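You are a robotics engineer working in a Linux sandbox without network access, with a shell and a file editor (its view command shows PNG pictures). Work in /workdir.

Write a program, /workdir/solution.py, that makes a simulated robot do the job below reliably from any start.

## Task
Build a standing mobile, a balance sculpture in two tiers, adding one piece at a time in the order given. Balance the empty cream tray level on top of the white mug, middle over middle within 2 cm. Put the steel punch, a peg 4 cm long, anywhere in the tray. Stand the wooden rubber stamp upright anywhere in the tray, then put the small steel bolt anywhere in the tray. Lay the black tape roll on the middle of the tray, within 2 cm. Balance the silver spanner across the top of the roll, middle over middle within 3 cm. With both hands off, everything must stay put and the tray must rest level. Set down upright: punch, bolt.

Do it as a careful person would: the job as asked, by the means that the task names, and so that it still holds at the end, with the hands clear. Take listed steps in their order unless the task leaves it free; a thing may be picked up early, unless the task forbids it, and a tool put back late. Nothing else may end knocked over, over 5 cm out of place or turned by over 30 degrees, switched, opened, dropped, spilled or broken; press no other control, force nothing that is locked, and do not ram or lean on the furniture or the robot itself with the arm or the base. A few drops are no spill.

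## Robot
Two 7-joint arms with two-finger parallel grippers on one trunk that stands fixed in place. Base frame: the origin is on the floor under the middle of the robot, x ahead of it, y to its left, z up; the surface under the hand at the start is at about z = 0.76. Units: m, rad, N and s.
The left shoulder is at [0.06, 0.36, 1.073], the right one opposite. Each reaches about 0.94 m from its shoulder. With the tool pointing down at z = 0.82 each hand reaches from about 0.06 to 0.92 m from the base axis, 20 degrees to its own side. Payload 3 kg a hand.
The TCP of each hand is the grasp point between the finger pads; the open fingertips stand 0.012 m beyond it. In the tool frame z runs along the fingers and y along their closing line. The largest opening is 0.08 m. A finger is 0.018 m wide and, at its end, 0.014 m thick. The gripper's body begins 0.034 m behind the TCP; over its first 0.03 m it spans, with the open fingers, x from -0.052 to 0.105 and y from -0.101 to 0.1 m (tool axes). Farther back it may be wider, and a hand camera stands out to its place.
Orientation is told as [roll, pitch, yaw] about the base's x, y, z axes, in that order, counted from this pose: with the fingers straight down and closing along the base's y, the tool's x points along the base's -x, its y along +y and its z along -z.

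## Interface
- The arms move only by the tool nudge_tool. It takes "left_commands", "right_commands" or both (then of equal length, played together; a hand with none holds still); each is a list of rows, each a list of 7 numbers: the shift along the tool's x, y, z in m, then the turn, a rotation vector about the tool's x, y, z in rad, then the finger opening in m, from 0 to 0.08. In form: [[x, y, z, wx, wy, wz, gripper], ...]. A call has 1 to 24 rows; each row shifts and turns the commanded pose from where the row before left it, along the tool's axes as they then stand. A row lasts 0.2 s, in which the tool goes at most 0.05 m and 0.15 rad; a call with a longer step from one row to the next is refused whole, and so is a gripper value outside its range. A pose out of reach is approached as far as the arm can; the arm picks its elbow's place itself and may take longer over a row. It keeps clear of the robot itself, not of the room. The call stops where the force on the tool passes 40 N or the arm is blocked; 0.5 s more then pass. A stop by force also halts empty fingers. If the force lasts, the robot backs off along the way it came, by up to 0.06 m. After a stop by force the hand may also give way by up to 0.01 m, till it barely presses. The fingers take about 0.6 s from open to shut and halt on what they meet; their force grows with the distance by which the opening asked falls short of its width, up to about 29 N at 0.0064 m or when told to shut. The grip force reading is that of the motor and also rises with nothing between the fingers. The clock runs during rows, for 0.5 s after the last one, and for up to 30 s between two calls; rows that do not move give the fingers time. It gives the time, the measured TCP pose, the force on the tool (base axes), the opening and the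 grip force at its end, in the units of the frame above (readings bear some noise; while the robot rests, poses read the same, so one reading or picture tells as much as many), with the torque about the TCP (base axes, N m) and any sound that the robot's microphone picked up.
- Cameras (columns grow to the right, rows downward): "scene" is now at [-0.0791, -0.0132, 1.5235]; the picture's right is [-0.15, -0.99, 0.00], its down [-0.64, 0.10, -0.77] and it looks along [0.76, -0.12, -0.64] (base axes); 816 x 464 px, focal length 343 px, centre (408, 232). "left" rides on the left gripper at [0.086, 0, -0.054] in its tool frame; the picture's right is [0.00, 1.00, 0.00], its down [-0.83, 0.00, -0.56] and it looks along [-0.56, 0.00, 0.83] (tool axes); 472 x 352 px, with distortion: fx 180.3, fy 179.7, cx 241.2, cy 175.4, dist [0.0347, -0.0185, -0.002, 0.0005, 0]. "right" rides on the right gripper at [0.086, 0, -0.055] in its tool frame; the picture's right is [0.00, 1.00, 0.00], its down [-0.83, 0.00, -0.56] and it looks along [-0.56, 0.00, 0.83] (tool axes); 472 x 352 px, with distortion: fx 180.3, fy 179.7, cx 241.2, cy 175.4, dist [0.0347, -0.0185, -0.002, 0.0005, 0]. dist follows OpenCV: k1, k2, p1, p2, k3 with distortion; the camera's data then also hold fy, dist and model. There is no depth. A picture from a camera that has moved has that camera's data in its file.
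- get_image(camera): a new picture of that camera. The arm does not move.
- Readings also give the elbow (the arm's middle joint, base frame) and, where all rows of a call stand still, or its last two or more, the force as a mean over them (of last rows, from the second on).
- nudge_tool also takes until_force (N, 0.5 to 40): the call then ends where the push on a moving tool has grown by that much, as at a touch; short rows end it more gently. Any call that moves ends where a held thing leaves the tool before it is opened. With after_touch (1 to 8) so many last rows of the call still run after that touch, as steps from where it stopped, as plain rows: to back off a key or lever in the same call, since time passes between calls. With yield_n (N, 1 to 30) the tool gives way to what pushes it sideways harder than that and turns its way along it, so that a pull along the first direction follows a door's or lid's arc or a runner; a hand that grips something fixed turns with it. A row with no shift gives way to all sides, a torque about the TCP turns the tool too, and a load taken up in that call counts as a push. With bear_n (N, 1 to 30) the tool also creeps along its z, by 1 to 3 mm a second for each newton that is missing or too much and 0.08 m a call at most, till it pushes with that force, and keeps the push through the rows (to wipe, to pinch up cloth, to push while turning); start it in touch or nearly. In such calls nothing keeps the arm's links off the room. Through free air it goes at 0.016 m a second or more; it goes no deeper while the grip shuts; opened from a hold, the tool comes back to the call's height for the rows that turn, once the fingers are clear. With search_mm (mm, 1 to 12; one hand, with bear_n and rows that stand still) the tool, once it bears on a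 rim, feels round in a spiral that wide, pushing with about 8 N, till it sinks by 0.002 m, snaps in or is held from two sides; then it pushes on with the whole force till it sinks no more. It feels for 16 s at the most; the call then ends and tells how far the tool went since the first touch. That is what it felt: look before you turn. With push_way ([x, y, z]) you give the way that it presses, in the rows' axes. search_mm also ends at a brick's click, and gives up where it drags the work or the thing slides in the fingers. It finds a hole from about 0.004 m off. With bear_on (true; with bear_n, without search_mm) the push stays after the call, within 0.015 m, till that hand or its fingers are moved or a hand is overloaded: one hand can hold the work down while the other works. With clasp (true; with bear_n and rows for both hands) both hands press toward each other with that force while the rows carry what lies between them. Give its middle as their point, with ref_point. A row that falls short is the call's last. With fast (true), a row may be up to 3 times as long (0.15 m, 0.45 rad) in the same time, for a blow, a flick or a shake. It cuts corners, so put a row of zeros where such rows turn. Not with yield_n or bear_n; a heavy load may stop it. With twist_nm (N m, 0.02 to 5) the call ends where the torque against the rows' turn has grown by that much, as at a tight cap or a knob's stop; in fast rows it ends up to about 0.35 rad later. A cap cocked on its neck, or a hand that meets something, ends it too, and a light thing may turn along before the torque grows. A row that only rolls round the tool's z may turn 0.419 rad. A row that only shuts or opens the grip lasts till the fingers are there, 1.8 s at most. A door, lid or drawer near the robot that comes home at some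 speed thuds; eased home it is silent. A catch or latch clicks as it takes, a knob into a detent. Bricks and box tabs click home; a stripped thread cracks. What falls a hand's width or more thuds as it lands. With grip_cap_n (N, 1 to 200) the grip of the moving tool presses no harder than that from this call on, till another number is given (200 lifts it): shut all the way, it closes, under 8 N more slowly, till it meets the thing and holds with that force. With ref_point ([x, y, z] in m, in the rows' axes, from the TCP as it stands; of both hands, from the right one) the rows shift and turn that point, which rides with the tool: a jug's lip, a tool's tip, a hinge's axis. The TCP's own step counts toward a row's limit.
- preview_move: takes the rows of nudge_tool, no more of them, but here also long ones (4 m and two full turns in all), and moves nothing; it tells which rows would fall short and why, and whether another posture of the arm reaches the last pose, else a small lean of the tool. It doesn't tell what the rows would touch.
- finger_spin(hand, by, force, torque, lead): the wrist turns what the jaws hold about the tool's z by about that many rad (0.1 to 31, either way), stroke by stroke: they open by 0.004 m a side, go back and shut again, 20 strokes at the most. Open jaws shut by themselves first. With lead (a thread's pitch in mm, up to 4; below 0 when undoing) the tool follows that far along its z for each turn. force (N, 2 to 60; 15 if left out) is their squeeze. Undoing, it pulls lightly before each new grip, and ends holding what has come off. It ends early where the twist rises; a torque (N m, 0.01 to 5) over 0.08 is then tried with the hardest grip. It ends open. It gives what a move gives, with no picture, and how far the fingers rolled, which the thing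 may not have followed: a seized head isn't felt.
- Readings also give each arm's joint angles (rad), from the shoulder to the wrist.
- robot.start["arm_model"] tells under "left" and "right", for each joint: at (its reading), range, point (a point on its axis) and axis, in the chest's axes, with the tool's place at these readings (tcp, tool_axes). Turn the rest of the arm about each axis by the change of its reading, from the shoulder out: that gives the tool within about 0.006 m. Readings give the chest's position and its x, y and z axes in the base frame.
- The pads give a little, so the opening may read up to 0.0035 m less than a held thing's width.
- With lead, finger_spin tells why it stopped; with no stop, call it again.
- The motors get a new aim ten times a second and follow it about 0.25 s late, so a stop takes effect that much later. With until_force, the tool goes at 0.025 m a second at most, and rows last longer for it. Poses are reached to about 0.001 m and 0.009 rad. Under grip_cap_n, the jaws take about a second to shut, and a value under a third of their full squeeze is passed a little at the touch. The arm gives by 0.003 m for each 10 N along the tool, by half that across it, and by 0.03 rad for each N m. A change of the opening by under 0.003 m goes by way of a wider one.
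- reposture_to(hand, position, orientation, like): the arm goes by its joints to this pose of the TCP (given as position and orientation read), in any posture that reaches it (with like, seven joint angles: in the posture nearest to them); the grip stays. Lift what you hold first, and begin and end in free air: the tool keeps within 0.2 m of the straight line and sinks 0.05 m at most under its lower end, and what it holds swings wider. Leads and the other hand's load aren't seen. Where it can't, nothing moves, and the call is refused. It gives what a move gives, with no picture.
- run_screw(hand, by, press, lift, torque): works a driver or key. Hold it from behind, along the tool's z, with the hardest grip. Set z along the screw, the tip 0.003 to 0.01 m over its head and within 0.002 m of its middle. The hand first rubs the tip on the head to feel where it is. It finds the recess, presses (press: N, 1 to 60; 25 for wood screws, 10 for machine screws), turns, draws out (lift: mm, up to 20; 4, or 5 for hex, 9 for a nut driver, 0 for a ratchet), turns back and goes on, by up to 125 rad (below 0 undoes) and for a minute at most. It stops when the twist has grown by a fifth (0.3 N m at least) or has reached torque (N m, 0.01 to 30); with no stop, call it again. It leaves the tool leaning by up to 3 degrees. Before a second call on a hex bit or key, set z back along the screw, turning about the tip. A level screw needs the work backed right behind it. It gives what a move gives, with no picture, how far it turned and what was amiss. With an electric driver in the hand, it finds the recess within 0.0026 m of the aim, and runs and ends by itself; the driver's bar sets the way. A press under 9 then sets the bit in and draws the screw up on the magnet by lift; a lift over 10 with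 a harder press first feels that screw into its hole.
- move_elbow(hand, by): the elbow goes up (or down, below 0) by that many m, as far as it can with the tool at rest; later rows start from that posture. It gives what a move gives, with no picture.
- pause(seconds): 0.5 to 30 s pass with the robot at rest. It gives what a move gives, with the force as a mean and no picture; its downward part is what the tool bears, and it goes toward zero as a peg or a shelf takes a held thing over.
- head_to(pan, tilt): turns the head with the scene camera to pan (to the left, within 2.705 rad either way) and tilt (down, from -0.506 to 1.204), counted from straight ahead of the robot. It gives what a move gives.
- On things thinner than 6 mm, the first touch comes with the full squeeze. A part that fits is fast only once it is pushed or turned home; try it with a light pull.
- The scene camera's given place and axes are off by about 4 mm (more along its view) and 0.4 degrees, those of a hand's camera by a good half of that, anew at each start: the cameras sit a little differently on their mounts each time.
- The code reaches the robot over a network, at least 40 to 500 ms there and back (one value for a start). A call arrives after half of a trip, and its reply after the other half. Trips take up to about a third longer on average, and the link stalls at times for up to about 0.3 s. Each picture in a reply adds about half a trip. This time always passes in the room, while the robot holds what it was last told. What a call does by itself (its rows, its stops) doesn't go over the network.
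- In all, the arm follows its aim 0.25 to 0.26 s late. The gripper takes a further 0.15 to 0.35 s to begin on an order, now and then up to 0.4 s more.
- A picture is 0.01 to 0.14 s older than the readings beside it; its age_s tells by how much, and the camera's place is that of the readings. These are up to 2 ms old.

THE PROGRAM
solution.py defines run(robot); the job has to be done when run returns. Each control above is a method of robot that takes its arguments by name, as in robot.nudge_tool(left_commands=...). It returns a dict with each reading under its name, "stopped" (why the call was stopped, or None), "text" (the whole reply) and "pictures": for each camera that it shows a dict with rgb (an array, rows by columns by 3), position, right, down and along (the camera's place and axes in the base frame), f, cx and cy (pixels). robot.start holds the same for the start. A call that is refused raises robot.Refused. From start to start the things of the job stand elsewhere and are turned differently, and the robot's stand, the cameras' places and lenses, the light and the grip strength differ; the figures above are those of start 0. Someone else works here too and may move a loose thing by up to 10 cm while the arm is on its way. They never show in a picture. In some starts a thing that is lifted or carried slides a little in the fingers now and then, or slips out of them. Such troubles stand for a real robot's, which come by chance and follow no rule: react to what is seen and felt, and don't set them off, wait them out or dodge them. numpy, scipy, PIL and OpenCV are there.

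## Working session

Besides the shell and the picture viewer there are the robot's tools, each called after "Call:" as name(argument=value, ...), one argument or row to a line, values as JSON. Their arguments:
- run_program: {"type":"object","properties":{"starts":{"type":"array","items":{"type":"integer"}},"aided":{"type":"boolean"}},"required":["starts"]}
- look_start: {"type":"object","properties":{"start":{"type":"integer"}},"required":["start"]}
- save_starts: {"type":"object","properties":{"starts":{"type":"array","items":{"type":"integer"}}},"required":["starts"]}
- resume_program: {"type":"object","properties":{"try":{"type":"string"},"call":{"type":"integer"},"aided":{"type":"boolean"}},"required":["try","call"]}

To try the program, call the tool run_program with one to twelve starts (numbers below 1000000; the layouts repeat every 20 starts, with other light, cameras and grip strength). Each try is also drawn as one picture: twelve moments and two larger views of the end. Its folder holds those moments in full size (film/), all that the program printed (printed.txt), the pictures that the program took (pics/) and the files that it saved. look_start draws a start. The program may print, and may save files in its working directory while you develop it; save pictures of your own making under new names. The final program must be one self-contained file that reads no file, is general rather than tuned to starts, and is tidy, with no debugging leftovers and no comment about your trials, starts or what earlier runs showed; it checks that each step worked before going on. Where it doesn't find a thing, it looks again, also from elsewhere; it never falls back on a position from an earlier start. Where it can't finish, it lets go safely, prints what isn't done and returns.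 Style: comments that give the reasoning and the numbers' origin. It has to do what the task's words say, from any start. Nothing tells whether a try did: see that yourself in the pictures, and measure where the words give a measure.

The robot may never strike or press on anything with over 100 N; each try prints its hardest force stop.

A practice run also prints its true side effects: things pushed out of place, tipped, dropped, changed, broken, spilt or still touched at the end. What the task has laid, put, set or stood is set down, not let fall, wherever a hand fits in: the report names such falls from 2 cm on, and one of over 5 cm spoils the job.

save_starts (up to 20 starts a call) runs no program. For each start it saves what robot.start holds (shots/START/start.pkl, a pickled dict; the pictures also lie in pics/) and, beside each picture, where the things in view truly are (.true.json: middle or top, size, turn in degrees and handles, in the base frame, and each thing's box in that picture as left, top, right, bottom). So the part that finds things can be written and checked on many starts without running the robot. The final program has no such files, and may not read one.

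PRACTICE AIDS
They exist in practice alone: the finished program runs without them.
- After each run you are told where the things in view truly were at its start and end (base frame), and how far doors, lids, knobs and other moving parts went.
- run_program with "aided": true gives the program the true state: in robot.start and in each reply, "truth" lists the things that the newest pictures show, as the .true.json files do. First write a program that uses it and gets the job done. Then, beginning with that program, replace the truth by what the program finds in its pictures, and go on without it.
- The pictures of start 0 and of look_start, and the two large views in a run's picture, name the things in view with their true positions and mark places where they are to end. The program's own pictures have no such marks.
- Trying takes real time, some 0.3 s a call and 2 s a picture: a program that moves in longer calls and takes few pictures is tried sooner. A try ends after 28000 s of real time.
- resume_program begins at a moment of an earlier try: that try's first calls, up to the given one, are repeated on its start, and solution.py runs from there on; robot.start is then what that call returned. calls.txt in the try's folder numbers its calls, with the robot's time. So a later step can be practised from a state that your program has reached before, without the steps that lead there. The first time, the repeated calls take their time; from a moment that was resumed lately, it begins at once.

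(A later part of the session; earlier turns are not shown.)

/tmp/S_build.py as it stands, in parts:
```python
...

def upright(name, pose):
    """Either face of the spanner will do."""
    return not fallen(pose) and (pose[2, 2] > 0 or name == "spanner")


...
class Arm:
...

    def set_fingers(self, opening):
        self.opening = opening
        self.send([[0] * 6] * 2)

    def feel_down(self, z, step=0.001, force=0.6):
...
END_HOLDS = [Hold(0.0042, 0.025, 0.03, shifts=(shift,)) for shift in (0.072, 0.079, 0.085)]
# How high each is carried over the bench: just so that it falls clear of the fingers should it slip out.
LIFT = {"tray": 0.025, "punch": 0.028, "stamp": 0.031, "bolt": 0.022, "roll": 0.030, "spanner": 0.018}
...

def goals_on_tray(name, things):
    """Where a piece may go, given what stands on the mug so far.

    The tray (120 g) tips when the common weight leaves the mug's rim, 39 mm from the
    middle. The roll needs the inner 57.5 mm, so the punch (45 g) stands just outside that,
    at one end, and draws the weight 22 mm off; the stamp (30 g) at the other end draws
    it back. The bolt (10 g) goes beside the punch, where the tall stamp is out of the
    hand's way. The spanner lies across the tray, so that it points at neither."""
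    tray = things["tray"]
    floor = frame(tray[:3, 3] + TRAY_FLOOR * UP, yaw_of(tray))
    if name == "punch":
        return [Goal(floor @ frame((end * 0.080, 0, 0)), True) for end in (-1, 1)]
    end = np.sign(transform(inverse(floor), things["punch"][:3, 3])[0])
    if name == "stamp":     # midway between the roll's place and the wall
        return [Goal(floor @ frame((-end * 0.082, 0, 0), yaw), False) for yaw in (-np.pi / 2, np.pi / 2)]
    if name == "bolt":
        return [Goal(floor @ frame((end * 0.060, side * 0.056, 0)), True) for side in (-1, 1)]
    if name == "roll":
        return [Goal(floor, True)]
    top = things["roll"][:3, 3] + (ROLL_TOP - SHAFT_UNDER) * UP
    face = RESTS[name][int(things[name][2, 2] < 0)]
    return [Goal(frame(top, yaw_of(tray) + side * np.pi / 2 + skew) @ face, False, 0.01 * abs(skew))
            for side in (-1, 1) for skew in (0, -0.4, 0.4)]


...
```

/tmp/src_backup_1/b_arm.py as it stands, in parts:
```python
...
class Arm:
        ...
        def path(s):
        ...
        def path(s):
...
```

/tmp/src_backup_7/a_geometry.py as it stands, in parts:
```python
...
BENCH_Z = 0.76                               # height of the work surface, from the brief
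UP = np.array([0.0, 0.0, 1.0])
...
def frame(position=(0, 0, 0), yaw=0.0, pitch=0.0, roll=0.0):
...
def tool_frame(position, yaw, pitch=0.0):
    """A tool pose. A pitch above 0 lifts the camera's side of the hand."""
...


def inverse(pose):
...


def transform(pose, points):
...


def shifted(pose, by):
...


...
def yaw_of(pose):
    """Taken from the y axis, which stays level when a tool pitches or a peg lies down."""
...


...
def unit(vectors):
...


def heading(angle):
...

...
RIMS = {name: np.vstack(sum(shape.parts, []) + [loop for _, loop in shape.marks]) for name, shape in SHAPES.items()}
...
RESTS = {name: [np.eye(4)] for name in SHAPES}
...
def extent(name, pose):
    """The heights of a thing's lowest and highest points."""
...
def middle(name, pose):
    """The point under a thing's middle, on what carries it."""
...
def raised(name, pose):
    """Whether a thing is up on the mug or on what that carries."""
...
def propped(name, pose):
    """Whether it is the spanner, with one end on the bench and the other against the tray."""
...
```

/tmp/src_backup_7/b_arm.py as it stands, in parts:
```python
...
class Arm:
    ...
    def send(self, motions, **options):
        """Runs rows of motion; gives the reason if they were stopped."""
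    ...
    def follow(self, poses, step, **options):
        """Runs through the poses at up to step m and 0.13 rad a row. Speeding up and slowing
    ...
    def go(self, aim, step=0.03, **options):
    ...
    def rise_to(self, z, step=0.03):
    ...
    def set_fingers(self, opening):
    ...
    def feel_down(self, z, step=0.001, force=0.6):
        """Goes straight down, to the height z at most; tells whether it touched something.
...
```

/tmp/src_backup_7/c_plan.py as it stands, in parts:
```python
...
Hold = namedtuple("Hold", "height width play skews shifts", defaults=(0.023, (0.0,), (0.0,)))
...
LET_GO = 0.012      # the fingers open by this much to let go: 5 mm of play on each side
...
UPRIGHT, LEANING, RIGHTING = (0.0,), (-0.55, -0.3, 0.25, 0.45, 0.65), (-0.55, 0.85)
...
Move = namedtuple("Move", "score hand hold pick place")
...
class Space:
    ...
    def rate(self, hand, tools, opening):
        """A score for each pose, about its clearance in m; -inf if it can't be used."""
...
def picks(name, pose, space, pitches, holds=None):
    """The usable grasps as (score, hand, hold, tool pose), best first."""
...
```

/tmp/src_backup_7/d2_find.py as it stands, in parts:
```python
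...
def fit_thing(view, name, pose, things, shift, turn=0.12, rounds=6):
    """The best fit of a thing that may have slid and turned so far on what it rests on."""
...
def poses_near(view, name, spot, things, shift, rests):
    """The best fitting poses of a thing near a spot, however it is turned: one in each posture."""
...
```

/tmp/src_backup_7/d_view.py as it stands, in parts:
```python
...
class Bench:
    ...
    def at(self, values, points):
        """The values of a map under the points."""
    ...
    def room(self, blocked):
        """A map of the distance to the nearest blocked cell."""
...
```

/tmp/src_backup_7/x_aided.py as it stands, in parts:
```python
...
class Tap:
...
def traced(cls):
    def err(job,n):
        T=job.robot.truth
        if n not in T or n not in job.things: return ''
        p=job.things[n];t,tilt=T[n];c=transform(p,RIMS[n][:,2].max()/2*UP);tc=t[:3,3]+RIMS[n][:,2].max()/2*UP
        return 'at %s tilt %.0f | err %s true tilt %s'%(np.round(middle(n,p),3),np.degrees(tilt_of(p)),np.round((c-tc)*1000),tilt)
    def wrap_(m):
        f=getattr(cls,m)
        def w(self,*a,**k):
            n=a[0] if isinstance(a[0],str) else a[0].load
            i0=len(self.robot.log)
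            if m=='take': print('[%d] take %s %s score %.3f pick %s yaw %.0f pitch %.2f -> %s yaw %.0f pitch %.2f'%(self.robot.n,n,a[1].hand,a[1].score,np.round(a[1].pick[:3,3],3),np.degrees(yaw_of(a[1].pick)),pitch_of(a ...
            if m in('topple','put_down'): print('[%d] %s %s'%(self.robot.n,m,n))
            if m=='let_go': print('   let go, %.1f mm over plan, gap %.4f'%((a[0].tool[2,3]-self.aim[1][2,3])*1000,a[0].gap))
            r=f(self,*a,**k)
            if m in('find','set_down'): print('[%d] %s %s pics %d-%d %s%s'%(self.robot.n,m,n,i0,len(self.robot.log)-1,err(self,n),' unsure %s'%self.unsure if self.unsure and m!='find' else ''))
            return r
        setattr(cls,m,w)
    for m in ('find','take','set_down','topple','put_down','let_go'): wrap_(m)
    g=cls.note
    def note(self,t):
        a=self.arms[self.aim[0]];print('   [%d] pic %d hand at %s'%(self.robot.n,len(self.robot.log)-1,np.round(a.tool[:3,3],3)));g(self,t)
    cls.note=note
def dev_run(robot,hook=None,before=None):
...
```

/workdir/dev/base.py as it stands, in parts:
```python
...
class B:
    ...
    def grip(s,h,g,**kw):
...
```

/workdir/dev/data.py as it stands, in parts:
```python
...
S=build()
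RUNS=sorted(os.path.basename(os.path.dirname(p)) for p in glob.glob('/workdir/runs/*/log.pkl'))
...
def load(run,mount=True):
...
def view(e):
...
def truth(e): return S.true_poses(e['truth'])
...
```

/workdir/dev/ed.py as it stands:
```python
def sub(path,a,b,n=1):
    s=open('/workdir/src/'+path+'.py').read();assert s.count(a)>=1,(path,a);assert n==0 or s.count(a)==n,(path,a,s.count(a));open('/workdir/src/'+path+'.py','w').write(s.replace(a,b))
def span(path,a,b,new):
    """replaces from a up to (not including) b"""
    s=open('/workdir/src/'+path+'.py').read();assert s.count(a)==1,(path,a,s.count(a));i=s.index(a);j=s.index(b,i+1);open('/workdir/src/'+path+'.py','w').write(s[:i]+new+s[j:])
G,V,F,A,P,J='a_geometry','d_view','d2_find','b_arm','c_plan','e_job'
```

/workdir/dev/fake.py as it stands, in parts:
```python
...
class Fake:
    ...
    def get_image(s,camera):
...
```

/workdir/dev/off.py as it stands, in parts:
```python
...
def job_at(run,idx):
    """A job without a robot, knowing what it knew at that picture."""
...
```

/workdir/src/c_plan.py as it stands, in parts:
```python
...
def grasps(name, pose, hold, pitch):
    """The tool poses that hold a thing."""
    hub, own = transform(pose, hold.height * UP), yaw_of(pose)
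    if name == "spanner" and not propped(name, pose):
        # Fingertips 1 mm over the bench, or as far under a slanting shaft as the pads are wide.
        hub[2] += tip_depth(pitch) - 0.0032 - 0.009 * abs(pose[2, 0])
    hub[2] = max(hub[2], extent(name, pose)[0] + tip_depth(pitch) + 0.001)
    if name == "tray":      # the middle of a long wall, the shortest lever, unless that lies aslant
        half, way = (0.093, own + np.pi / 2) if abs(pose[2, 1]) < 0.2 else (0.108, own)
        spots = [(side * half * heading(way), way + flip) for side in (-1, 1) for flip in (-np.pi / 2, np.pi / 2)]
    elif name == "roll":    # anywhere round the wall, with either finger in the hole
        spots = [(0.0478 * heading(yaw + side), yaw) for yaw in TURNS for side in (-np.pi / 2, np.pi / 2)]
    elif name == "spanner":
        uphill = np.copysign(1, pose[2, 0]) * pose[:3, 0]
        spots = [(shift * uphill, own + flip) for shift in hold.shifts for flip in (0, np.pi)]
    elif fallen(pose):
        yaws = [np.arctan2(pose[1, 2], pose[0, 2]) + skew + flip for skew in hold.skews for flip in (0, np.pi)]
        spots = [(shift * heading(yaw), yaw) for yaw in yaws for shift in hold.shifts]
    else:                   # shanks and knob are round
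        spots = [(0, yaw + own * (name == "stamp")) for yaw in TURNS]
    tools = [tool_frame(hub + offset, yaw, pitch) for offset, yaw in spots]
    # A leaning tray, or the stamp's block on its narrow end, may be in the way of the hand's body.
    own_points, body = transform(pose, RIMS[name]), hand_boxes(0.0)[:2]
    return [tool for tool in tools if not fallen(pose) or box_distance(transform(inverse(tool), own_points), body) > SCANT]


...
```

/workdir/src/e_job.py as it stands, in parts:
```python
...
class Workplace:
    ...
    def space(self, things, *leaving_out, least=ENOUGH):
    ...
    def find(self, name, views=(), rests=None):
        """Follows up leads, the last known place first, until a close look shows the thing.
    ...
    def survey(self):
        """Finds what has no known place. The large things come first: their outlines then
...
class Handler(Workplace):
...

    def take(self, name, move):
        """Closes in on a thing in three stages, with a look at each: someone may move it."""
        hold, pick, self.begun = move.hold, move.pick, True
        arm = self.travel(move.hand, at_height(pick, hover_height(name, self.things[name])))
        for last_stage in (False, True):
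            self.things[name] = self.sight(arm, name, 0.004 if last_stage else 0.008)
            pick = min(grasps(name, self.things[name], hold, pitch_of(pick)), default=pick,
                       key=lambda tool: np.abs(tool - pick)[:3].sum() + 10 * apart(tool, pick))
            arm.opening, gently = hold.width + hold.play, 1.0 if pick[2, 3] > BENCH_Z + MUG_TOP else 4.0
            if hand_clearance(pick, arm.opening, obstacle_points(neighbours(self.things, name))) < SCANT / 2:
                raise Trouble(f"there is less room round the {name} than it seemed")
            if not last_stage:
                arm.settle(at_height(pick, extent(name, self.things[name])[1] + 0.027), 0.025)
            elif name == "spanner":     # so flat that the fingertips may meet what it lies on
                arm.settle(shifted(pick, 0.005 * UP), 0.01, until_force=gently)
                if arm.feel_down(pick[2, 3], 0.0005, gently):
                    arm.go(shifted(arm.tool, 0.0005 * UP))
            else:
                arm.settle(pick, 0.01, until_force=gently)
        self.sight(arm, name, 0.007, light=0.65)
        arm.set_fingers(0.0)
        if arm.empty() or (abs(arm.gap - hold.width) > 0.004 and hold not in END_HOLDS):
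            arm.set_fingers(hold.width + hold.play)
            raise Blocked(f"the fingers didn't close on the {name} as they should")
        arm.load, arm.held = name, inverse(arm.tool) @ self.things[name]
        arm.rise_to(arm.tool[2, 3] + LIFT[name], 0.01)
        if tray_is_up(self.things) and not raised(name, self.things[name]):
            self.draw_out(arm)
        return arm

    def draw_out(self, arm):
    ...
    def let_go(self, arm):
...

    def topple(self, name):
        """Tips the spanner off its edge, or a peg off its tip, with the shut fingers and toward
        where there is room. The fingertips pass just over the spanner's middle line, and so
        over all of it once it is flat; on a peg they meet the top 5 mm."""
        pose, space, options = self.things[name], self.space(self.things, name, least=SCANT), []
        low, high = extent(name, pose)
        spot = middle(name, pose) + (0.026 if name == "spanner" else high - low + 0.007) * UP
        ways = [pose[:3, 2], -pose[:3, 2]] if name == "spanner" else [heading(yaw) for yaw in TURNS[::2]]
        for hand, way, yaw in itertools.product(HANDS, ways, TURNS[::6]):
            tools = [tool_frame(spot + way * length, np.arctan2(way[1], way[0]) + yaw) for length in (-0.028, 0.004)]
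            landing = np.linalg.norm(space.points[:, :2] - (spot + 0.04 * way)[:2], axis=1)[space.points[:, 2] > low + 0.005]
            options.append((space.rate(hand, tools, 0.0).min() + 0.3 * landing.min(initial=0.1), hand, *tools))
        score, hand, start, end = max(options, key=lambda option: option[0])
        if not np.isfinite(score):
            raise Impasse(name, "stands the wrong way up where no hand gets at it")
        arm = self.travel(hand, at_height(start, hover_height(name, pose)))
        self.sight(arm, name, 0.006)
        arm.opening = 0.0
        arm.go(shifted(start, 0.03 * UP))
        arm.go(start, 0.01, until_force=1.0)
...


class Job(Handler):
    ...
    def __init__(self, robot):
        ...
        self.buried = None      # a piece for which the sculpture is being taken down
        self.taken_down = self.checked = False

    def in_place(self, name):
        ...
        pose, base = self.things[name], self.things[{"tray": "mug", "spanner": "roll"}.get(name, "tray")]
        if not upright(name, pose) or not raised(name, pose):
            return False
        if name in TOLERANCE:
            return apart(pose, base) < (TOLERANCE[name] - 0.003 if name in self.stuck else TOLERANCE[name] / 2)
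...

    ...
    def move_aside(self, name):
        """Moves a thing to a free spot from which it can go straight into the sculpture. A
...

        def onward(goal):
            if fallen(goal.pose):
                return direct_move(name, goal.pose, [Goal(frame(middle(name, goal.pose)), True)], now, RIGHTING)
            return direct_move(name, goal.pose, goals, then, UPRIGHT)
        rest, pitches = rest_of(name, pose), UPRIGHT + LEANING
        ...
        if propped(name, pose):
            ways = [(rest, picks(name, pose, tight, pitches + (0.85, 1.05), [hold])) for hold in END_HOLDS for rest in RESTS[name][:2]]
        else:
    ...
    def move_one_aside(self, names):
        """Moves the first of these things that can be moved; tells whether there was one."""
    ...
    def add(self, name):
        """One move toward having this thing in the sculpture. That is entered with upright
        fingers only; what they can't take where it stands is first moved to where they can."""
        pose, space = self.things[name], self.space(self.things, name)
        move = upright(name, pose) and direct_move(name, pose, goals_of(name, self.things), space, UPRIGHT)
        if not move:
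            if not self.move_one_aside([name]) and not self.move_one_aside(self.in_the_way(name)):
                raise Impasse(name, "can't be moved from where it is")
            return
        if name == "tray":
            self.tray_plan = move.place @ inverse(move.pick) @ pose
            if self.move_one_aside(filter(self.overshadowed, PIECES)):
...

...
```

```bash
cd /workdir/dev; python - <<'E'
from ed import *
sub(P,'''        uphill = np.copysign(1, pose[2, 0]) * pose[:3, 0]
        spots = [(shift * uphill, own + flip)''','''        way = -pose[:3, 0] if propped(name, pose) and pose[2, 0] < 0 else pose[:3, 0]
        spots = [(shift * way, own + flip)''')
E
cat > /tmp/r.py <<'E'


def experiment(job):
    tap=job.robot;name='spanner'
    job.survey()
    def state(tag,arm):
        tap.truth.clear();tap.get_image(camera='scene');tap.get_image(camera=arm.hand)
        t=[t for t in tap.raw if t['name']=='spanner']
        print(tag,'tool',np.round(arm.tool[:3,3],4),'gap',arm.gap,'grip',tap.last[arm.hand+'_grip_force'],'F',tap.last[arm.hand+'_ft_force'],[(x['centre'],x['tilt'],x.get('foot_top_z')) for x in t])
    RING=Hold(0.0042,0.020,0.023,shifts=(-0.0765,))
    for cap in (4,2.5,8):
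        pose=job.things[name]
        score,hand,hold,pick=picks(name,pose,job.space(job.things,name),UPRIGHT,[RING])[0]
        try:
            arm=job.take(name,Move(score,hand,hold,pick,pick))
            state('lifted',arm)
            arm.go(pick,0.01)
            arm.send([[0]*6]*5,grip_cap_n=cap);state('cap %s'%cap,arm)
            way=pose[:3,0];L=0.1625
            arc=lambda a: shifted(pick,L*((1-np.cos(a))*way+np.sin(a)*UP))
            arm.follow([arc(a) for a in np.linspace(0,0.7,8)[1:]],0.015);state('40deg',arm)
            arm.follow([arc(a) for a in np.linspace(0.7,1.4,8)[1:]],0.015);state('80deg',arm)
            arm.go(shifted(arm.tool,0.02*UP),0.01);state('hang',arm)
            sign=np.sign(heading(yaw_of(pick))@way)
            top=tool_frame(arm.tool[:3,3],yaw_of(pick),sign*0.55)
            arm.go(top,0.01);state('pitched',arm)
            foot=pick[:3,3]
            arc=lambda a: tool_frame(foot+L*(np.cos(a)*way+np.sin(a)*UP),yaw_of(pick),sign*0.55*min(a/1.2,1))
            arm.follow([arc(a) for a in np.linspace(1.4,0.7,8)],0.012);state('down 40',arm)
            arm.follow([arc(a) for a in np.linspace(0.7,0.04,8)[1:]],0.012);state('down 2',arm)
            arm.feel_down(pick[2,3]-0.001,force=2.0);state('flat',arm)
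            arm.load=None;arm.set_fingers(0.04);arm.send([[0]*6],grip_cap_n=200);arm.rise_to(0.88);state('free',arm)
        except Trouble as t:
            print('trouble',t);a=job.arms[hand];a.load=None;a.send([[0]*6],grip_cap_n=200);state('after',a)
        job.find(name)
    job.work=lambda: None
def run(robot): dev_run(robot,None,experiment)
E
cd ..; ./build.sh src/x_aided.py /tmp/r.py
```

```text
(no output)
```

Call:
run_program(
  starts=[7],
  aided=true,
)

```text
start 7: the program ran to its end; ended at 259 s after 149 calls; force stops 0; side effects: spanner tipped; picture: runs/023_start7/film.png
truly, at the start (base frame, m): sample tray middle [0.529, -0.411, 0.772], turned 90.0 degrees; mug middle [0.66, -0.178, 0.807], turned 121.0 degrees; spare punch middle [0.607, 0.171, 0.78], turned 98.0 degrees; sample tray top [0.529, -0.411, 0.764], turned 90.0 degrees; rubber stamp middle [0.672, 0.256, 0.795], turned -38.0 degrees; cover bolt middle [0.576, -0.023, 0.773], turned 147.0 degrees; duct tape middle [0.887, 0.23, 0.786], turned 89.0 degrees; spanner middle [0.511, 0.421, 0.764], turned 90.0 degrees; mouse shell middle [0.84, -0.311, 0.774], turned -17.0 degrees
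truly, at the end (base frame, m): sample tray middle [0.529, -0.411, 0.772], turned 90.0 degrees; mug middle [0.66, -0.178, 0.807], turned 121.0 degrees; spare punch middle [0.607, 0.171, 0.78], turned 98.0 degrees; sample tray top [0.529, -0.411, 0.764], turned 90.0 degrees; rubber stamp middle [0.672, 0.256, 0.795], turned -38.0 degrees; cover bolt middle [0.576, -0.023, 0.773], turned 147.0 degrees; duct tape middle [0.887, 0.23, 0.786], turned 89.0 degrees; spanner middle [0.483, 0.507, 0.764], turned -71.0 degrees; degreaser spray trigger middle [0.586, -1.01, 0.94], turned to -0.0 degrees (shut 0.0, open 20.0); sponge middle [0.58, -0.85, 0.776]; degreaser spray middle [0.58, -0.98, 0.872], turned 100.0 degrees
truly, parts that move: degreaser spray trigger turns from 0 (shut) to 20 (open) degrees: -0 at the start, -0 to -0 on the way, -0 at the end
CRASH Traceback (most recent call last):
LEFT ['tray', 'punch', 'stamp', 'bolt', 'roll', 'spanner'] cpu 57 troubles 0
```

```bash
cd /workdir; tail -n +8 runs/023_start7/log.txt | cut -c1-220
```

```text
[28] take spanner left score 0.024 pick [0.511 0.345 0.773] yaw -90 pitch 0.00 -> [0.511 0.345 0.773] yaw -90 pitch 0.00
lifted tool [0.5104 0.3433 0.7917] gap 0.0186 grip 26.8 F [-0.2, -0.6, -0.3] [([0.511, 0.421, 0.782], 1, [0.775, 0.788])]
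cap 4 tool [0.5112 0.3451 0.773 ] gap 0.0188 grip 3.4 F [-0.6, 0.9, 2.9] [([0.511, 0.423, 0.764], 1, [0.758, 0.769])]
40deg tool [0.5101 0.384  0.8772] gap 0.0188 grip 2.9 F [-1.0, -0.3, -0.5] [([0.51, 0.443, 0.818], 40, [0.759, 0.877])]
80deg tool [0.5113 0.4811 0.9324] gap 0.0187 grip 3.4 F [-0.4, -0.5, -0.4] [([0.511, 0.492, 0.846], 80, [0.76, 0.932])]
hang tool [0.5106 0.4802 0.953 ] gap 0.0187 grip 3.2 F [1.3, -0.7, -1.5] [([0.511, 0.492, 0.867], 80, [0.78, 0.953])]
pitched tool [0.511  0.4797 0.9527] gap 0.0187 grip 3.5 F [0.5, 0.1, 0.4] [([0.511, 0.463, 0.867], 98, [0.781, 0.954])]
down 40 tool [0.5103 0.471  0.8777] gap 0.0188 grip 3.3 F [0.4, 0.7, -0.8] [([0.51, 0.414, 0.821], 137, [0.759, 0.884])]
down 2 tool [0.5098 0.5069 0.779 ] gap 0.0188 grip 3.4 F [0.5, 0.0, -0.7] [([0.51, 0.432, 0.767], 177, [0.758, 0.776])]
flat tool [0.5099 0.5067 0.7728] gap 0.0188 grip 3.9 F [0.1, 0.3, -0.7] [([0.51, 0.432, 0.764], 179, [0.758, 0.769])]
free tool [0.5097 0.5071 0.8786] gap 0.0394 grip 0.1 F [0.9, -0.6, -0.2] [([0.51, 0.432, 0.764], 179, [0.758, 0.769])]
[72] find spanner pics 39-39 at [0.511 0.432 0.76 ] tilt 180 | err [ 1. -0.  0.] true tilt 179
[72] take spanner left score 0.024 pick [0.51  0.508 0.773] yaw -89 pitch 0.00 -> [0.51  0.508 0.773] yaw -89 pitch 0.00
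lifted tool [0.5103 0.5082 0.791 ] gap 0.0184 grip 27.2 F [-0.4, -0.1, -0.5] [([0.511, 0.433, 0.782], 178, [0.776, 0.788])]
cap 2.5 tool [0.5102 0.5084 0.7725] gap 0.0184 grip 3.3 F [0.0, 0.4, -0.4] [([0.511, 0.433, 0.764], 179, [0.758, 0.77])]
40deg tool [0.511  0.4689 0.8784] gap 0.0184 grip 3.0 F [-0.4, 0.1, -0.9] [([0.512, 0.413, 0.819], 139, [0.759, 0.879])]
80deg tool [0.5118 0.3744 0.9323] gap 0.0183 grip 3.6 F [-0.5, -0.7, -0.9] [([0.512, 0.364, 0.846], 101, [0.76, 0.933])]
hang tool [0.5118 0.3736 0.9529] gap 0.0183 grip 3.7 F [0.0, 0.6, -0.9] [([0.512, 0.364, 0.867], 101, [0.78, 0.953])]
pitched tool [0.5122 0.3737 0.9529] gap 0.0184 grip 3.3 F [1.2, 0.5, -0.3] [([0.512, 0.392, 0.869], 83, [0.782, 0.956])]
down 40 tool [0.5114 0.3844 0.8772] gap 0.0184 grip 2.7 F [0.9, -0.1, -1.1] [([0.511, 0.439, 0.822], 44, [0.759, 0.885])]
down 2 tool [0.513  0.3459 0.7786] gap 0.0184 grip 3.0 F [0.3, 0.4, -0.3] [([0.512, 0.419, 0.769], 4, [0.758, 0.779])]
flat tool [0.5132 0.3454 0.7737] gap 0.0184 grip 3.3 F [-0.2, -0.2, -0.4] [([0.512, 0.418, 0.766], 2, [0.758, 0.774])]
free tool [0.513  0.3455 0.8803] gap 0.04 grip 0.1 F [0.5, -0.3, -0.2] [([0.512, 0.418, 0.764], 1, [0.758, 0.769])]
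[115] find spanner pics 63-63 at [0.514 0.417 0.76 ] tilt 0 | err [ 2. -1.  0.] true tilt 1
[115] take spanner left score 0.024 pick [0.514 0.341 0.773] yaw -90 pitch 0.00 -> [0.514 0.341 0.773] yaw -90 pitch 0.00
lifted tool [0.5137 0.3412 0.791 ] gap 0.0185 grip 27.3 F [0.8, -0.1, -0.6] [([0.514, 0.419, 0.782], 1, [0.776, 0.788])]
cap 8 tool [0.5137 0.3403 0.7724] gap 0.0183 grip 8.9 F [-0.1, -0.8, -0.2] [([0.513, 0.418, 0.764], 1, [0.758, 0.77])]
40deg tool [0.5142 0.3799 0.8777] gap 0.0183 grip 8.4 F [-0.7, 0.4, -0.6] [([0.514, 0.439, 0.819], 41, [0.759, 0.88])]
80deg tool [0.5133 0.476  0.9327] gap 0.0183 grip 8.5 F [-0.8, -0.6, 0.0] [([0.513, 0.53, 0.869], 46, [0.804, 0.935])]
hang tool [0.5134 0.4756 0.9528] gap 0.0183 grip 8.4 F [-0.6, 0.6, -0.4] [([0.513, 0.529, 0.889], 47, [0.823, 0.956])]
pitched tool [0.5131 0.476  0.9525] gap 0.0183 grip 8.9 F [-0.1, -0.2, -2.1] [([0.513, 0.488, 0.87], 79, [0.784, 0.956])]
   [144] ['stopped in row 20 (left hand): the held thing left the tool; the comma']
trouble the spanner slipped out of the hand
after tool [0.5141 0.4491 0.8961] gap 0.0129 grip 24.5 F [0.3, -0.1, -0.2] [([0.514, 0.436, 0.845], 103, [0.76, 0.931])]
CRASH Traceback (most recent call last):
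  File "solution.py", line 2160, in dev_run
    if before: before(job)
               ~~~~~~^^^^^
  File "solution.py", line 2202, in experiment
    job.find(name)
    ~~~~~~~~^^^^^^
  File "solution.py", line 2144, in w
    r=f(self,*a,**k)
  File "solution.py", line 1592, in find
    view = self.close_view(name, hover_height(name, lead), eyes)
  File "solution.py", line 1545, in close_view
    return self.look(self.travel(hand, tool).hand)
                     ~~~~~~~~~~~^^^^^^^^^^^^
  File "solution.py", line 1477, in travel
    self.fly(self.arms[hand], aim)
    ~~~~~~~~^^^^^^^^^^^^^^^^^^^^^^
  File "solution.py", line 1491, in fly
    arm.follow(tools, 0.045)
    ~~~~~~~~~~^^^^^^^^^^^^^^
  File "solution.py", line 1073, in follow
    raise Blocked(f"the {self.hand} hand fell short of its aim")
<run_path>.Blocked: the left hand fell short of its aim

LEFT ['tray', 'punch', 'stamp', 'bolt', 'roll', 'spanner'] cpu 57
```

```bash
cd /workdir/dev; export OMP_NUM_THREADS=1; cat > fc.py <<'E'
from data import *
import sys
# margin of the right face over the wrong one, in close views of a flat spanner
runs=[r for r in RUNS if r[:3] in ('019','021','023','022','018','017','016')][int(sys.argv[1])::2]
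for run in runs:
    try: L=load(run)
    except Exception as e: continue
    out=[]
    for i,e in enumerate(L):
        if e['cam']=='scene' or not (e['tag'].startswith(('close_view:spanner','set_down:spanner'))) or 'spanner' not in e['things']: continue
        T=truth(e).get('spanner') if e.get('truth') else None
        if T is None and run[:3] not in('019','021'): continue
        tilt=T[1] if T else 0
        if 5<tilt<175: continue
        v=view(e);things=e['things'];spot=S.middle('spanner',things['spanner'])
        if T is not None and np.linalg.norm(T[0][:2,3]-spot[:2])>0.02: continue
        ps=list(S.poses_near(v,'spanner',spot,things,0.016,S.RESTS['spanner'][:2]))
        sc=[S.fit_thing(v,'spanner',p,things,0.002).score for p in ps]
        if max(sc)<0.4: continue
        k=int(tilt>90)
        out.append('%d%s%s %.2f/%+.2f'%(i,'D' if k else '','^' if spot[2]>0.8 else '',sc[k],sc[k]-sc[1-k]))
    print(run,'; '.join(out),flush=True)
E
(timeout 550 python fc.py 0 > /tmp/fc0.txt &  timeout 550 python fc.py 1 > /tmp/fc1.txt; wait); sort /tmp/fc0.txt /tmp/fc1.txt | cut -c1-260
```

```text
016_start40 13 0.59/+0.09; 72^ 0.44/+0.10
016_start42 13 0.63/+0.16; 59 0.63/+0.12; 69^ 0.50/+0.10
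016_start45 13 0.61/+0.13
016_start46 13 0.66/+0.16; 66 0.65/+0.11; 72 0.71/+0.17; 81^ 0.46/+0.06
016_start47 13 0.63/+0.13; 68 0.58/+0.05; 74 0.63/+0.15; 84^ 0.46/+0.05
016_start50 13 0.60/+0.13; 68 0.62/+0.07
017_start40 13 0.61/+0.08
017_start42 13 0.62/+0.13
017_start45 13 0.61/+0.14
017_start46 13 0.67/+0.16
017_start47 13 0.62/+0.13
017_start50 13 0.61/+0.14
018_start40 13 0.58/+0.07; 79^ 0.47/+0.05; 80^ 0.43/+0.07; 91^ 0.46/+0.05; 98 0.65/+0.07; 108^ 0.55/+0.04; 109^ 0.54/+0.05; 120^ 0.44/+0.07; 127 0.66/+0.10
018_start45 13 0.62/+0.14
018_start46 13 0.65/+0.14; 66 0.63/+0.06; 76^ 0.58/+0.14; 77^ 0.65/+0.12; 88^ 0.50/+0.06; 95 0.62/+0.07; 105^ 0.59/+0.09; 106^ 0.56/+0.14; 117^ 0.48/+0.06; 124 0.64/+0.08; 134^ 0.57/+0.16; 135^ 0.47/+0.02; 146^ 0.48/+0.04; 153 0.65/+0.10
018_start47 13 0.63/+0.13; 68 0.60/+0.06; 74 0.68/+0.20; 84^ 0.44/+0.05; 85^ 0.45/+0.07; 96^ 0.51/+0.04; 105 0.68/+0.12
018_start50 13 0.60/+0.13; 27 0.64/+0.16; 67 0.65/+0.14; 77D^ 0.48/+0.04; 78D^ 0.54/+0.04; 94D 0.65/+0.09; 108D^ 0.50/+0.13; 117D 0.68/+0.09; 127^ 0.47/-0.01; 128^ 0.52/+0.02
019_start100 13 0.60/+0.09; 76^ 0.53/+0.06
019_start101 13 0.66/+0.14; 106^ 0.48/+0.09
019_start102 13 0.66/+0.15; 86^ 0.47/+0.09
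019_start103 13 0.68/+0.14; 63^ 0.46/+0.03
019_start104 13 0.64/+0.14; 69^ 0.51/+0.05
019_start105 13 0.63/+0.14; 58^ 0.44/+0.04
019_start106 13 0.60/+0.11; 86 0.59/+0.09; 93^ 0.52/+0.11
019_start107 13 0.61/+0.09; 69 0.58/+0.06; 76^ 0.53/+0.10
019_start108 13 0.62/+0.13; 67 0.60/+0.11; 74^ 0.47/+0.02
019_start109 13 0.61/+0.12; 79^ 0.51/+0.09
021_start110 13 0.65/+0.13; 27 0.72/+0.14; 78 0.72/+0.09; 85^ 0.47/+0.10
021_start111 13 0.59/+0.15; 41 0.62/+0.13
021_start112 13 0.63/+0.14; 85^ 0.50/+0.05
021_start113 13 0.64/+0.14; 57 0.61/+0.13; 64^ 0.46/+0.02
021_start114 13 0.62/+0.14; 62 0.58/+0.08; 69^ 0.55/+0.11
021_start115 13 0.65/+0.15; 60 0.58/+0.08; 67^ 0.52/+0.10
021_start116 12 0.64/+0.14; 59 0.67/+0.18; 66^ 0.49/+0.10
021_start117 13 0.66/+0.12; 33 0.67/+0.09; 78 0.61/+0.11; 85^ 0.50/+0.07
021_start118 13 0.62/+0.15; 64^ 0.47/+0.07
021_start119 13 0.60/+0.14; 63^ 0.46/+0.06
022_start40 13 0.58/+0.08; 218 0.74/+0.12; 219 0.71/+0.15; 260^ 0.50/+0.07; 267 0.64/+0.13; 300 0.58/+0.12; 301 0.63/+0.12; 310 0.65/+0.09; 322^ 0.51/+0.01; 329 0.65/+0.06; 396^ 0.54/+0.08; 405 0.67/+0.12; 416D 0.52/+0.02; 459D 0.61/+0.04; 460D 0.58/+0.08; 466
022_start45 13 0.61/+0.15; 99 0.58/+0.12; 105 0.63/+0.06; 147^ 0.46/+0.06; 149^ 0.49/+0.15; 156 0.68/+0.10; 183 0.66/+0.11; 190^ 0.48/+0.03; 199 0.67/+0.07; 240 0.70/+0.15; 241 0.69/+0.18; 248^ 0.49/+0.05
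022_start46 13 0.65/+0.15; 107 0.69/+0.08; 114^ 0.52/+0.07; 121 0.71/+0.13; 147 0.70/+0.13; 148 0.64/+0.07; 155^ 0.49/+0.09; 162 0.63/+0.07; 174D 0.68/+0.07; 214D 0.73/+0.10; 262D^ 0.53/+0.16
022_start47 13 0.63/+0.12; 68 0.59/+0.06; 238D 0.58/+0.04
023_start7 13 0.61/+0.11; 39D 0.64/+0.04; 63 0.61/+0.11
```

```bash
cd /workdir/dev; python - <<'E'
from ed import *
sub(G,'''def upright(name, pose):
    """Either face of the spanner will do."""
''','''def face_down(name, pose):
    return name == "spanner" and pose[2, 2] < -0.9


def upright(name, pose):
    """The spanner can be handled and balanced on either face."""
''')
sub(A,'''    def set_fingers(self, opening):
        self.opening = opening
        self.send([[0] * 6] * 2)
''','''    def set_fingers(self, opening, squeeze=200):
        """squeeze: the most that they press with from now on, in N; 200 is no limit."""
        self.opening = opening
        self.send([[0] * 6] * 2, grip_cap_n=squeeze)
''')
sub(P,'''# How high each is carried''','''# Squeezed with 2.5 N, the round ring is a hinge that lets the spanner (0.5 N) hang within
# 0.25 rad of plumb. The tip of its jaws is RING_TO_TIP from there.
RING_HOLD, HINGE_SQUEEZE, RING_TO_TIP = Hold(0.0042, 0.020, shifts=(-0.0765,)), 2.5, 0.1625
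# How high each is carried''')
sub(P,'''def goals_on_tray(name, things):''','''def swing(start, end):
    """The tool poses that raise the spanner by its ring, about the tip of its jaws, till it hangs.
    start: the grasp; end: the same over the jaws. The hand leans against the swing, so that
    leaning the other way takes the spanner past plumb."""
    way, yaw = unit(end[:3, 3] - start[:3, 3]), yaw_of(start)
    lean = -0.55 * np.sign(heading(yaw) @ way)
    tools = [tool_frame(end[:3, 3] + RING_TO_TIP * (np.sin(angle) * UP - np.cos(angle) * way), yaw, lean * min(angle / 1.2, 1))
             for angle in np.linspace(0, 1.4, 15)]
    return tools + [shifted(tools[-1], 0.015 * UP)]


def turning(pose, space):
    """The move that turns the spanner over, end over end, where it lies on the bench; or None."""
    moves, from_edge = [], space.bench.room(~space.bench.top)
    for _, hand, hold, pick in picks("spanner", pose, space, UPRIGHT, [RING_HOLD]):
        place = shifted(pick, RING_TO_TIP * heading(yaw_of(pose) + np.pi * (pose[2, 2] < 0)))
        score = space.rate(hand, swing(pick, place)[::3] + swing(place, pick)[::3], hold.width + LET_GO).min()
        if np.isfinite(score) and space.bench.at(from_edge, [pick[:3, 3], place[:3, 3]]).min() > 0.02:
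            moves.append(Move(score, hand, hold, pick, place))
    return max(moves, key=lambda move: move.score) if moves and pose[2, 3] < BENCH_Z + 0.01 else None


def goals_on_tray(name, things):''')
sub(J,'''    def take(self, name, move):
        """Closes in on''','''    def grip(self, name, move):
        """Closes in on''')
sub(J,'''        arm.load, arm.held = name, inverse(arm.tool) @ self.things[name]
        arm.rise_to(''','''        arm.load, arm.held = name, inverse(arm.tool) @ self.things[name]
        return arm

    def take(self, name, move):
        arm = self.grip(name, move)
        arm.rise_to(''')
sub(J,'''    def topple(self, name):''','''    def turn_over(self, move):
        """Lets the spanner hang by its ring, and lays it down again with its ends changed round."""
        arm = self.grip("spanner", move)
        start, pose = arm.tool, self.things["spanner"]
        end = shifted(start, (move.place - move.pick)[:3, 3])
        arm.set_fingers(0.0, HINGE_SQUEEZE)
        arm.follow(swing(start, end), 0.015)
        arm.held = arm.held @ frame((-0.153, 0, 0.0084), pitch=np.pi)       # about the ring's middle
        self.aim = arm.hand, end
        arm.follow(swing(end, start)[:0:-1], 0.012)
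        arm.feel_down(end[2, 3], force=2.0)
        self.let_go(arm)
        self.unsure.add("spanner")

    def topple(self, name):''')
sub(J,'''        start, pose = arm.tool, self.things["spanner"]
        end = shifted(start, (move.place - move.pick)[:3, 3])
''','''        start, end = arm.tool, shifted(arm.tool, (move.place - move.pick)[:3, 3])
''')
sub(J,'''        self.taken_down = self.checked = False
''','''        self.tries_to_turn = 4  # after these, the spanner stays on the face that it fell on
        self.taken_down = self.checked = False

    def to_be_turned(self, name, pose):
        return face_down(name, pose) and self.tries_to_turn > 0
''')
sub(J,'''        if not upright(name, pose) or not raised(name, pose):
            return False
''','''        if not upright(name, pose) or not raised(name, pose) or self.to_be_turned(name, pose):
            return False
''')
sub(J,'''        def onward(goal):
''','''        def onward(goal):
            if self.to_be_turned(name, goal.pose):
                return turning(goal.pose, now)
''')
sub(J,'''        pose, space = self.things[name], self.space(self.things, name)
        move = upright(name, pose) and direct_move''','''        pose, space = self.things[name], self.space(self.things, name)
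        if self.to_be_turned(name, pose):
            move = turning(pose, space)
            try:
                return self.turn_over(move) if move else self.move_one_aside([name])
            finally:
                self.tries_to_turn -= 1
        move = upright(name, pose) and direct_move''')
sub(J,'pitches + (0.85, 1.05), [hold]','pitches + (0.85,), [hold]')
E
python - <<'E'
import sys;sys.path.insert(0,'/workdir/dev')
from data import *
for p in (S.frame((0,0,0),0.3),S.frame((0,0,0),0.3)@S.RESTS['spanner'][1]): print(S.yaw_of(p),p[:3,0].round(2),p[:3,3].round(4))
E
```

```text
0.3 [ 0.96  0.3  -0.  ] [0. 0. 0.]
-2.8415926535897933 [0.96 0.3  0.  ] [0.0003 0.0008 0.0084]
```

```bash
cd /workdir/dev; python - <<'E'
from ed import *
span(P,'def turning(pose, space):','def goals_on_tray','''def turning(pose, space):
    """The move that turns the spanner over, end over end, where it lies on the bench; or None."""
    from_edge = space.bench.at(space.bench.room(~space.bench.top), transform(pose, RIMS["spanner"])).min()
    if extent("spanner", pose)[0] > BENCH_Z + 0.002 or from_edge < 0.01:
        return None
    moves = []
    for _, hand, hold, pick in picks("spanner", pose, space, UPRIGHT, [RING_HOLD]):
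        place = shifted(pick, RING_TO_TIP * pose[:3, 0])
        score = space.rate(hand, swing(pick, place)[::3] + swing(place, pick)[::3], hold.width + LET_GO).min()
        moves += [Move(score, hand, hold, pick, place)] if np.isfinite(score) else []
    return max(moves, key=lambda move: move.score, default=None)


''')
sub(J,'self.tries_to_turn = 4 ','self.tries_to_turn = 5 ')
E
cat > /tmp/r.py <<'E'


def flip_first(job):
    job.survey()
    for k in range(2):
        move=turning(job.things['spanner'],job.space(job.things,'spanner'))
        print('FLIP',move and (move.hand,round(move.score,3)))
        try:
            if move: job.turn_over(move);job.find('spanner');break
            job.move_aside('spanner')
        except Trouble as t: print('Looking again (flip):',t);job.note(t);job.find('spanner')
def run(robot): dev_run(robot,None,flip_first)
E
cd ..; sed -i "s/for m in ('find','take','set_down','topple','put_down','let_go'): wrap_(m)/for m in ('find','take','set_down','topple','put_down','let_go'): wrap_(m)\n    h=cls.turn_over\n    def turn_over(self,m): print('[%d] turn_over %s %.3f %s'%(self.robot.n,m.hand,m.score,np.round(m.pick[:3,3],3)));h(self,m)\n    cls.turn_over=turn_over/" src/x_aided.py; ./build.sh src/x_aided.py /tmp/r.py; cd dev; OMP_NUM_THREADS=1 python - <<'E'
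from off import *
import time
for s in range(100,120):
    run=('019' if s<110 else '021')+f'_start{s}';job=job_at(run,16)
    if 'spanner' not in job.things: continue
    t=time.time();p=job.things['spanner']@S.RESTS['spanner'][1];sp=job.space(job.things,'spanner')
    m=S.turning(p,sp);print(s,m and (m.hand,round(m.score,3)),end=' ')
    if not m:
        job.things['spanner']=p
        try: job.move_aside('spanner')
        except Exception as e: print(repr(e))
    print('%.1f'%(time.time()-t))
E
```

```text
100 None transfer spanner left 0.026 [0.503 0.382 0.775] 89.0 0.25 -> [0.631 0.471 0.775] -0.0 0.25
0.6
101 None transfer spanner left 0.029 [0.661 0.459 0.773] -90.0 0.0 -> [0.659 0.469 0.773] -0.0 -0.0
0.6
102 None transfer spanner left 0.034 [0.592 0.441 0.773] -90.0 0.0 -> [0.6   0.469 0.773] -0.0 0.0
0.5
103 None transfer spanner left -0.031 [0.531 0.159 0.776] 90.0 0.45 -> [0.571 0.321 0.776] -0.0 0.45
0.7
104 ('left', np.float64(0.018)) 0.1
105 None transfer spanner left 0.032 [0.547 0.384 0.773] -90.0 0.0 -> [0.63  0.409 0.773] -0.0 -0.0
0.7
106 None transfer spanner left 0.03 [0.56  0.354 0.773] 90.0 0.0 -> [0.629 0.41  0.773] 90.0 0.0
0.7
107 ('left', np.float64(0.018)) 0.0
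108 ('left', np.float64(0.017)) 0.0
109 None transfer spanner left 0.031 [0.479 0.315 0.773] -91.0 0.0 -> [0.6   0.319 0.773] -0.0 0.0
0.6
110 None transfer spanner right -0.0 [0.703 0.035 0.775] 90.0 -0.3 -> [ 0.63  -0.609  0.775] -0.0 -0.3
2.6
111 None transfer spanner left 0.031 [0.665 0.167 0.773] -90.0 0.0 -> [0.63  0.169 0.773] -0.0 0.0
0.9
112 ('left', np.float64(0.017)) 0.0
113 None transfer spanner left 0.03 [0.685 0.396 0.773] 90.0 0.0 -> [0.779 0.44  0.773] 90.0 0.0
0.7
114 ('left', np.float64(0.018)) 0.0
115 ('left', np.float64(0.018)) 0.1
116 None transfer spanner right 0.033 [ 0.743 -0.152  0.773] 45.0 0.0 -> [ 0.721 -0.19   0.773] -45.0 0.0
0.6
117 None transfer spanner left -0.011 [0.407 0.062 0.776] 90.0 0.45 -> [0.571 0.411 0.776] -0.0 0.45
0.7
118 None transfer spanner left 0.021 [0.477 0.165 0.776] 90.0 0.45 -> [0.571 0.32  0.776] -45.0 0.45
0.9
119 None transfer spanner left -0.002 [0.483 0.486 0.773] -90.0 0.0 -> [0.599 0.5   0.773] -90.0 0.0
0.7
```

Call:
run_program(
  starts=[131,124,120,136],
  aided=true,
)

```text
start 131: the program ran to its end; ended at 629 s after 316 calls; force stops 0; side effects: none; picture: runs/024_start131/film.png
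truly, at the start (base frame, m): sample tray middle [0.559, -0.3, 0.772], turned 90.0 degrees; mug middle [0.576, -0.109, 0.807], turned 77.0 degrees; spare punch middle [0.52, 0.372, 0.78], turned 20.0 degrees; sample tray top [0.559, -0.3, 0.764], turned 90.0 degrees; rubber stamp middle [0.465, 0.336, 0.795], turned -6.0 degrees; cover bolt middle [0.447, 0.073, 0.773], turned -69.0 degrees; duct tape middle [0.795, -0.012, 0.784], turned -4.0 degrees; spanner middle [0.665, 0.165, 0.764], turned 90.0 degrees; mouse shell middle [0.909, 0.358, 0.782], turned 62.0 degrees; mouse shell middle [0.84, -0.361, 0.774], turned -17.0 degrees
truly, at the end (base frame, m): sample tray middle [0.574, -0.126, 0.867], turned 60.0 degrees; mug middle [0.576, -0.109, 0.807], turned 77.0 degrees; spare punch middle [0.504, -0.085, 0.879], turned -25.0 degrees; rubber stamp middle [0.644, -0.167, 0.894], turned -120.0 degrees; cover bolt middle [0.551, -0.048, 0.872], turned -100.0 degrees; duct tape middle [0.575, -0.126, 0.883], turned -49.0 degrees; spanner middle [0.574, -0.127, 0.909], turned 60.0 degrees; sponge middle [0.58, -0.9, 0.776]; degreaser spray trigger middle [0.586, -1.06, 0.94], turned to -0.0 degrees (shut 0.0, open 20.0)
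truly, parts that move: tally counter key slides from 0 (shut) to 7 (open) mm: -0 at the start, -0 to -0 on the way, -0 at the end; tally counter zeroing knob turns from 0 (shut) to 36000 (open) degrees: 0 at the start, 0 to 0 on the way, 0 at the end; degreaser spray trigger turns from 0 (shut) to 20 (open) degrees: -0 at the start, -0 to -0 on the way, -0 at the end
LEFT [] cpu 122 troubles 2

start 124: the program ran to its end; ended at 513 s after 217 calls; force stops 0; side effects: spanner tipped; picture: runs/024_start124/film.png
truly, at the start (base frame, m): sample tray middle [0.51, -0.358, 0.772], turned 90.0 degrees; mug middle [0.487, 0.121, 0.807], turned -171.0 degrees; spare punch middle [0.408, 0.255, 0.78], turned 2.0 degrees; sample tray top [0.51, -0.358, 0.764], turned 90.0 degrees; rubber stamp middle [0.411, 0.345, 0.795], turned -30.0 degrees; cover bolt middle [0.422, 0.027, 0.773], turned -166.0 degrees; duct tape middle [0.741, 0.137, 0.784], turned 96.0 degrees; spanner middle [0.595, 0.488, 0.764], turned 90.0 degrees; mouse shell middle [0.859, 0.408, 0.782], turned 62.0 degrees; mouse shell middle [0.79, -0.311, 0.774], turned -17.0 degrees
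truly, at the end (base frame, m): sample tray middle [0.568, -0.341, 0.772], turned 90.0 degrees; mug middle [0.467, 0.074, 0.807], turned -174.0 degrees; spare punch middle [0.599, 0.291, 0.78], turned -58.0 degrees; sample tray top [0.568, -0.341, 0.764], turned 90.0 degrees; rubber stamp middle [0.659, -0.101, 0.795], turned -46.0 degrees; cover bolt middle [0.422, 0.027, 0.773], turned -166.0 degrees; duct tape middle [0.741, 0.137, 0.784], turned 96.0 degrees; spanner middle [0.594, 0.493, 0.764], turned -90.0 degrees; degreaser spray trigger middle [0.536, -1.01, 0.94], turned to -0.0 degrees (shut 0.0, open 20.0); sponge middle [0.53, -0.85, 0.776]; degreaser spray middle [0.53, -0.98, 0.872], turned 100.0 degrees
truly, parts that move: tally counter key slides from 0 (shut) to 7 (open) mm: -0 at the start, -0 to -0 on the way, -0 at the end; tally counter zeroing knob turns from 0 (shut) to 36000 (open) degrees: 0 at the start, 0 to 0 on the way, 0 at the end; degreaser spray trigger turns from 0 (shut) to 20 (open) degrees: -0 at the start, -0 to -0 on the way, -0 at the end
Stuck: the bolt can't be moved from where it is.
Stuck: the bolt can't be moved from where it is.
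LEFT ['tray', 'punch', 'stamp', 'bolt', 'roll', 'spanner'] cpu 117 troubles 1

start 120: the program ran to its end; ended at 667 s after 315 calls; force stops 0; side effects: none; picture: runs/024_start120/film.png
truly, at the start (base frame, m): sample tray middle [0.605, -0.278, 0.772], turned 90.0 degrees; mug middle [0.655, 0.006, 0.807], turned 63.0 degrees; spare punch middle [0.61, 0.329, 0.78], turned 40.0 degrees; sample tray top [0.605, -0.278, 0.764], turned 90.0 degrees; rubber stamp middle [0.635, 0.277, 0.795], turned 138.0 degrees; cover bolt middle [0.553, -0.096, 0.773], turned 37.0 degrees; duct tape middle [0.833, 0.154, 0.784], turned -178.0 degrees; spanner middle [0.503, 0.381, 0.764], turned 90.0 degrees; mouse shell middle [0.909, 0.308, 0.782], turned 62.0 degrees; mouse shell middle [0.84, -0.411, 0.774], turned -17.0 degrees; button insert middle [0.951, -0.276, 0.768], turned -2.0 degrees
truly, at the end (base frame, m): sample tray middle [0.646, -0.012, 0.867], turned 60.0 degrees; spare punch middle [0.575, 0.027, 0.879], turned -64.0 degrees; rubber stamp middle [0.718, -0.053, 0.894], turned -120.0 degrees; cover bolt middle [0.623, 0.065, 0.872], turned 23.0 degrees; duct tape middle [0.645, -0.015, 0.883], turned -120.0 degrees; spanner middle [0.645, -0.013, 0.909], turned 61.0 degrees
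LEFT [] cpu 106 troubles 0

start 136: the program ran to its end; ended at 621 s after 336 calls; force stops 0; side effects: none; picture: runs/024_start136/film.png
truly, at the start (base frame, m): sample tray middle [0.046, -0.807, 0.772], turned 45.0 degrees; mug middle [0.389, -0.533, 0.807], turned -64.0 degrees; spare punch middle [0.48, -0.291, 0.78], turned -116.0 degrees; sample tray top [0.046, -0.807, 0.764], turned 45.0 degrees; rubber stamp middle [0.656, -0.365, 0.795], turned 46.0 degrees; cover bolt middle [0.513, -0.499, 0.773], turned -74.0 degrees; duct tape middle [0.673, -0.646, 0.786], turned 41.0 degrees; spanner middle [0.742, -0.153, 0.764], turned 45.0 degrees; counting dish middle [0.191, -1.054, 0.781], turned 45.0 degrees; mouse shell middle [0.339, -0.92, 0.774], turned -62.0 degrees
truly, at the end (base frame, m): sample tray middle [0.383, -0.517, 0.867], turned 151.0 degrees; mug middle [0.389, -0.533, 0.807], turned -64.0 degrees; spare punch middle [0.421, -0.449, 0.879], turned -107.0 degrees; sample tray top [0.383, -0.517, 0.859], turned 151.0 degrees; rubber stamp middle [0.342, -0.59, 0.894], turned -30.0 degrees; cover bolt middle [0.461, -0.492, 0.872], turned 74.0 degrees; duct tape middle [0.382, -0.518, 0.883], turned -20.0 degrees; spanner middle [0.382, -0.517, 0.909], turned -29.0 degrees; mouse shell middle [0.339, -0.92, 0.774], turned -62.0 degrees; button insert middle [0.454, -0.954, 0.798], turned 127.0 degrees; button insert middle [0.452, -0.96, 0.792], turned 116.0 degrees; button insert middle [0.496, -0.926, 0.78], turned 88.0 degrees; button insert middle [0.466, -0.945, 0.773], turned -151.0 degrees; button insert middle [0.448, -0.977, 0.787], turned -69.0 degrees; button insert middle [0.496, -0.932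, 0.775], turned 11.0 degrees; button insert middle [0.512, -0.903, 0.768], turned -47.0 degrees
truly, parts that move: tally counter key slides from 0 (shut) to 7 (open) mm: -0 at the start, -0 to -0 on the way, -0 at the end; tally counter zeroing knob turns from 0 (shut) to 36000 (open) degrees: 0 at the start, 0 to 0 on the way, 0 at the end; press ram slides from 0 (shut) to 31 (open) mm: 0 at the start, 0 to 0 on the way, 0 at the end
LEFT [] cpu 99 troubles 3
```

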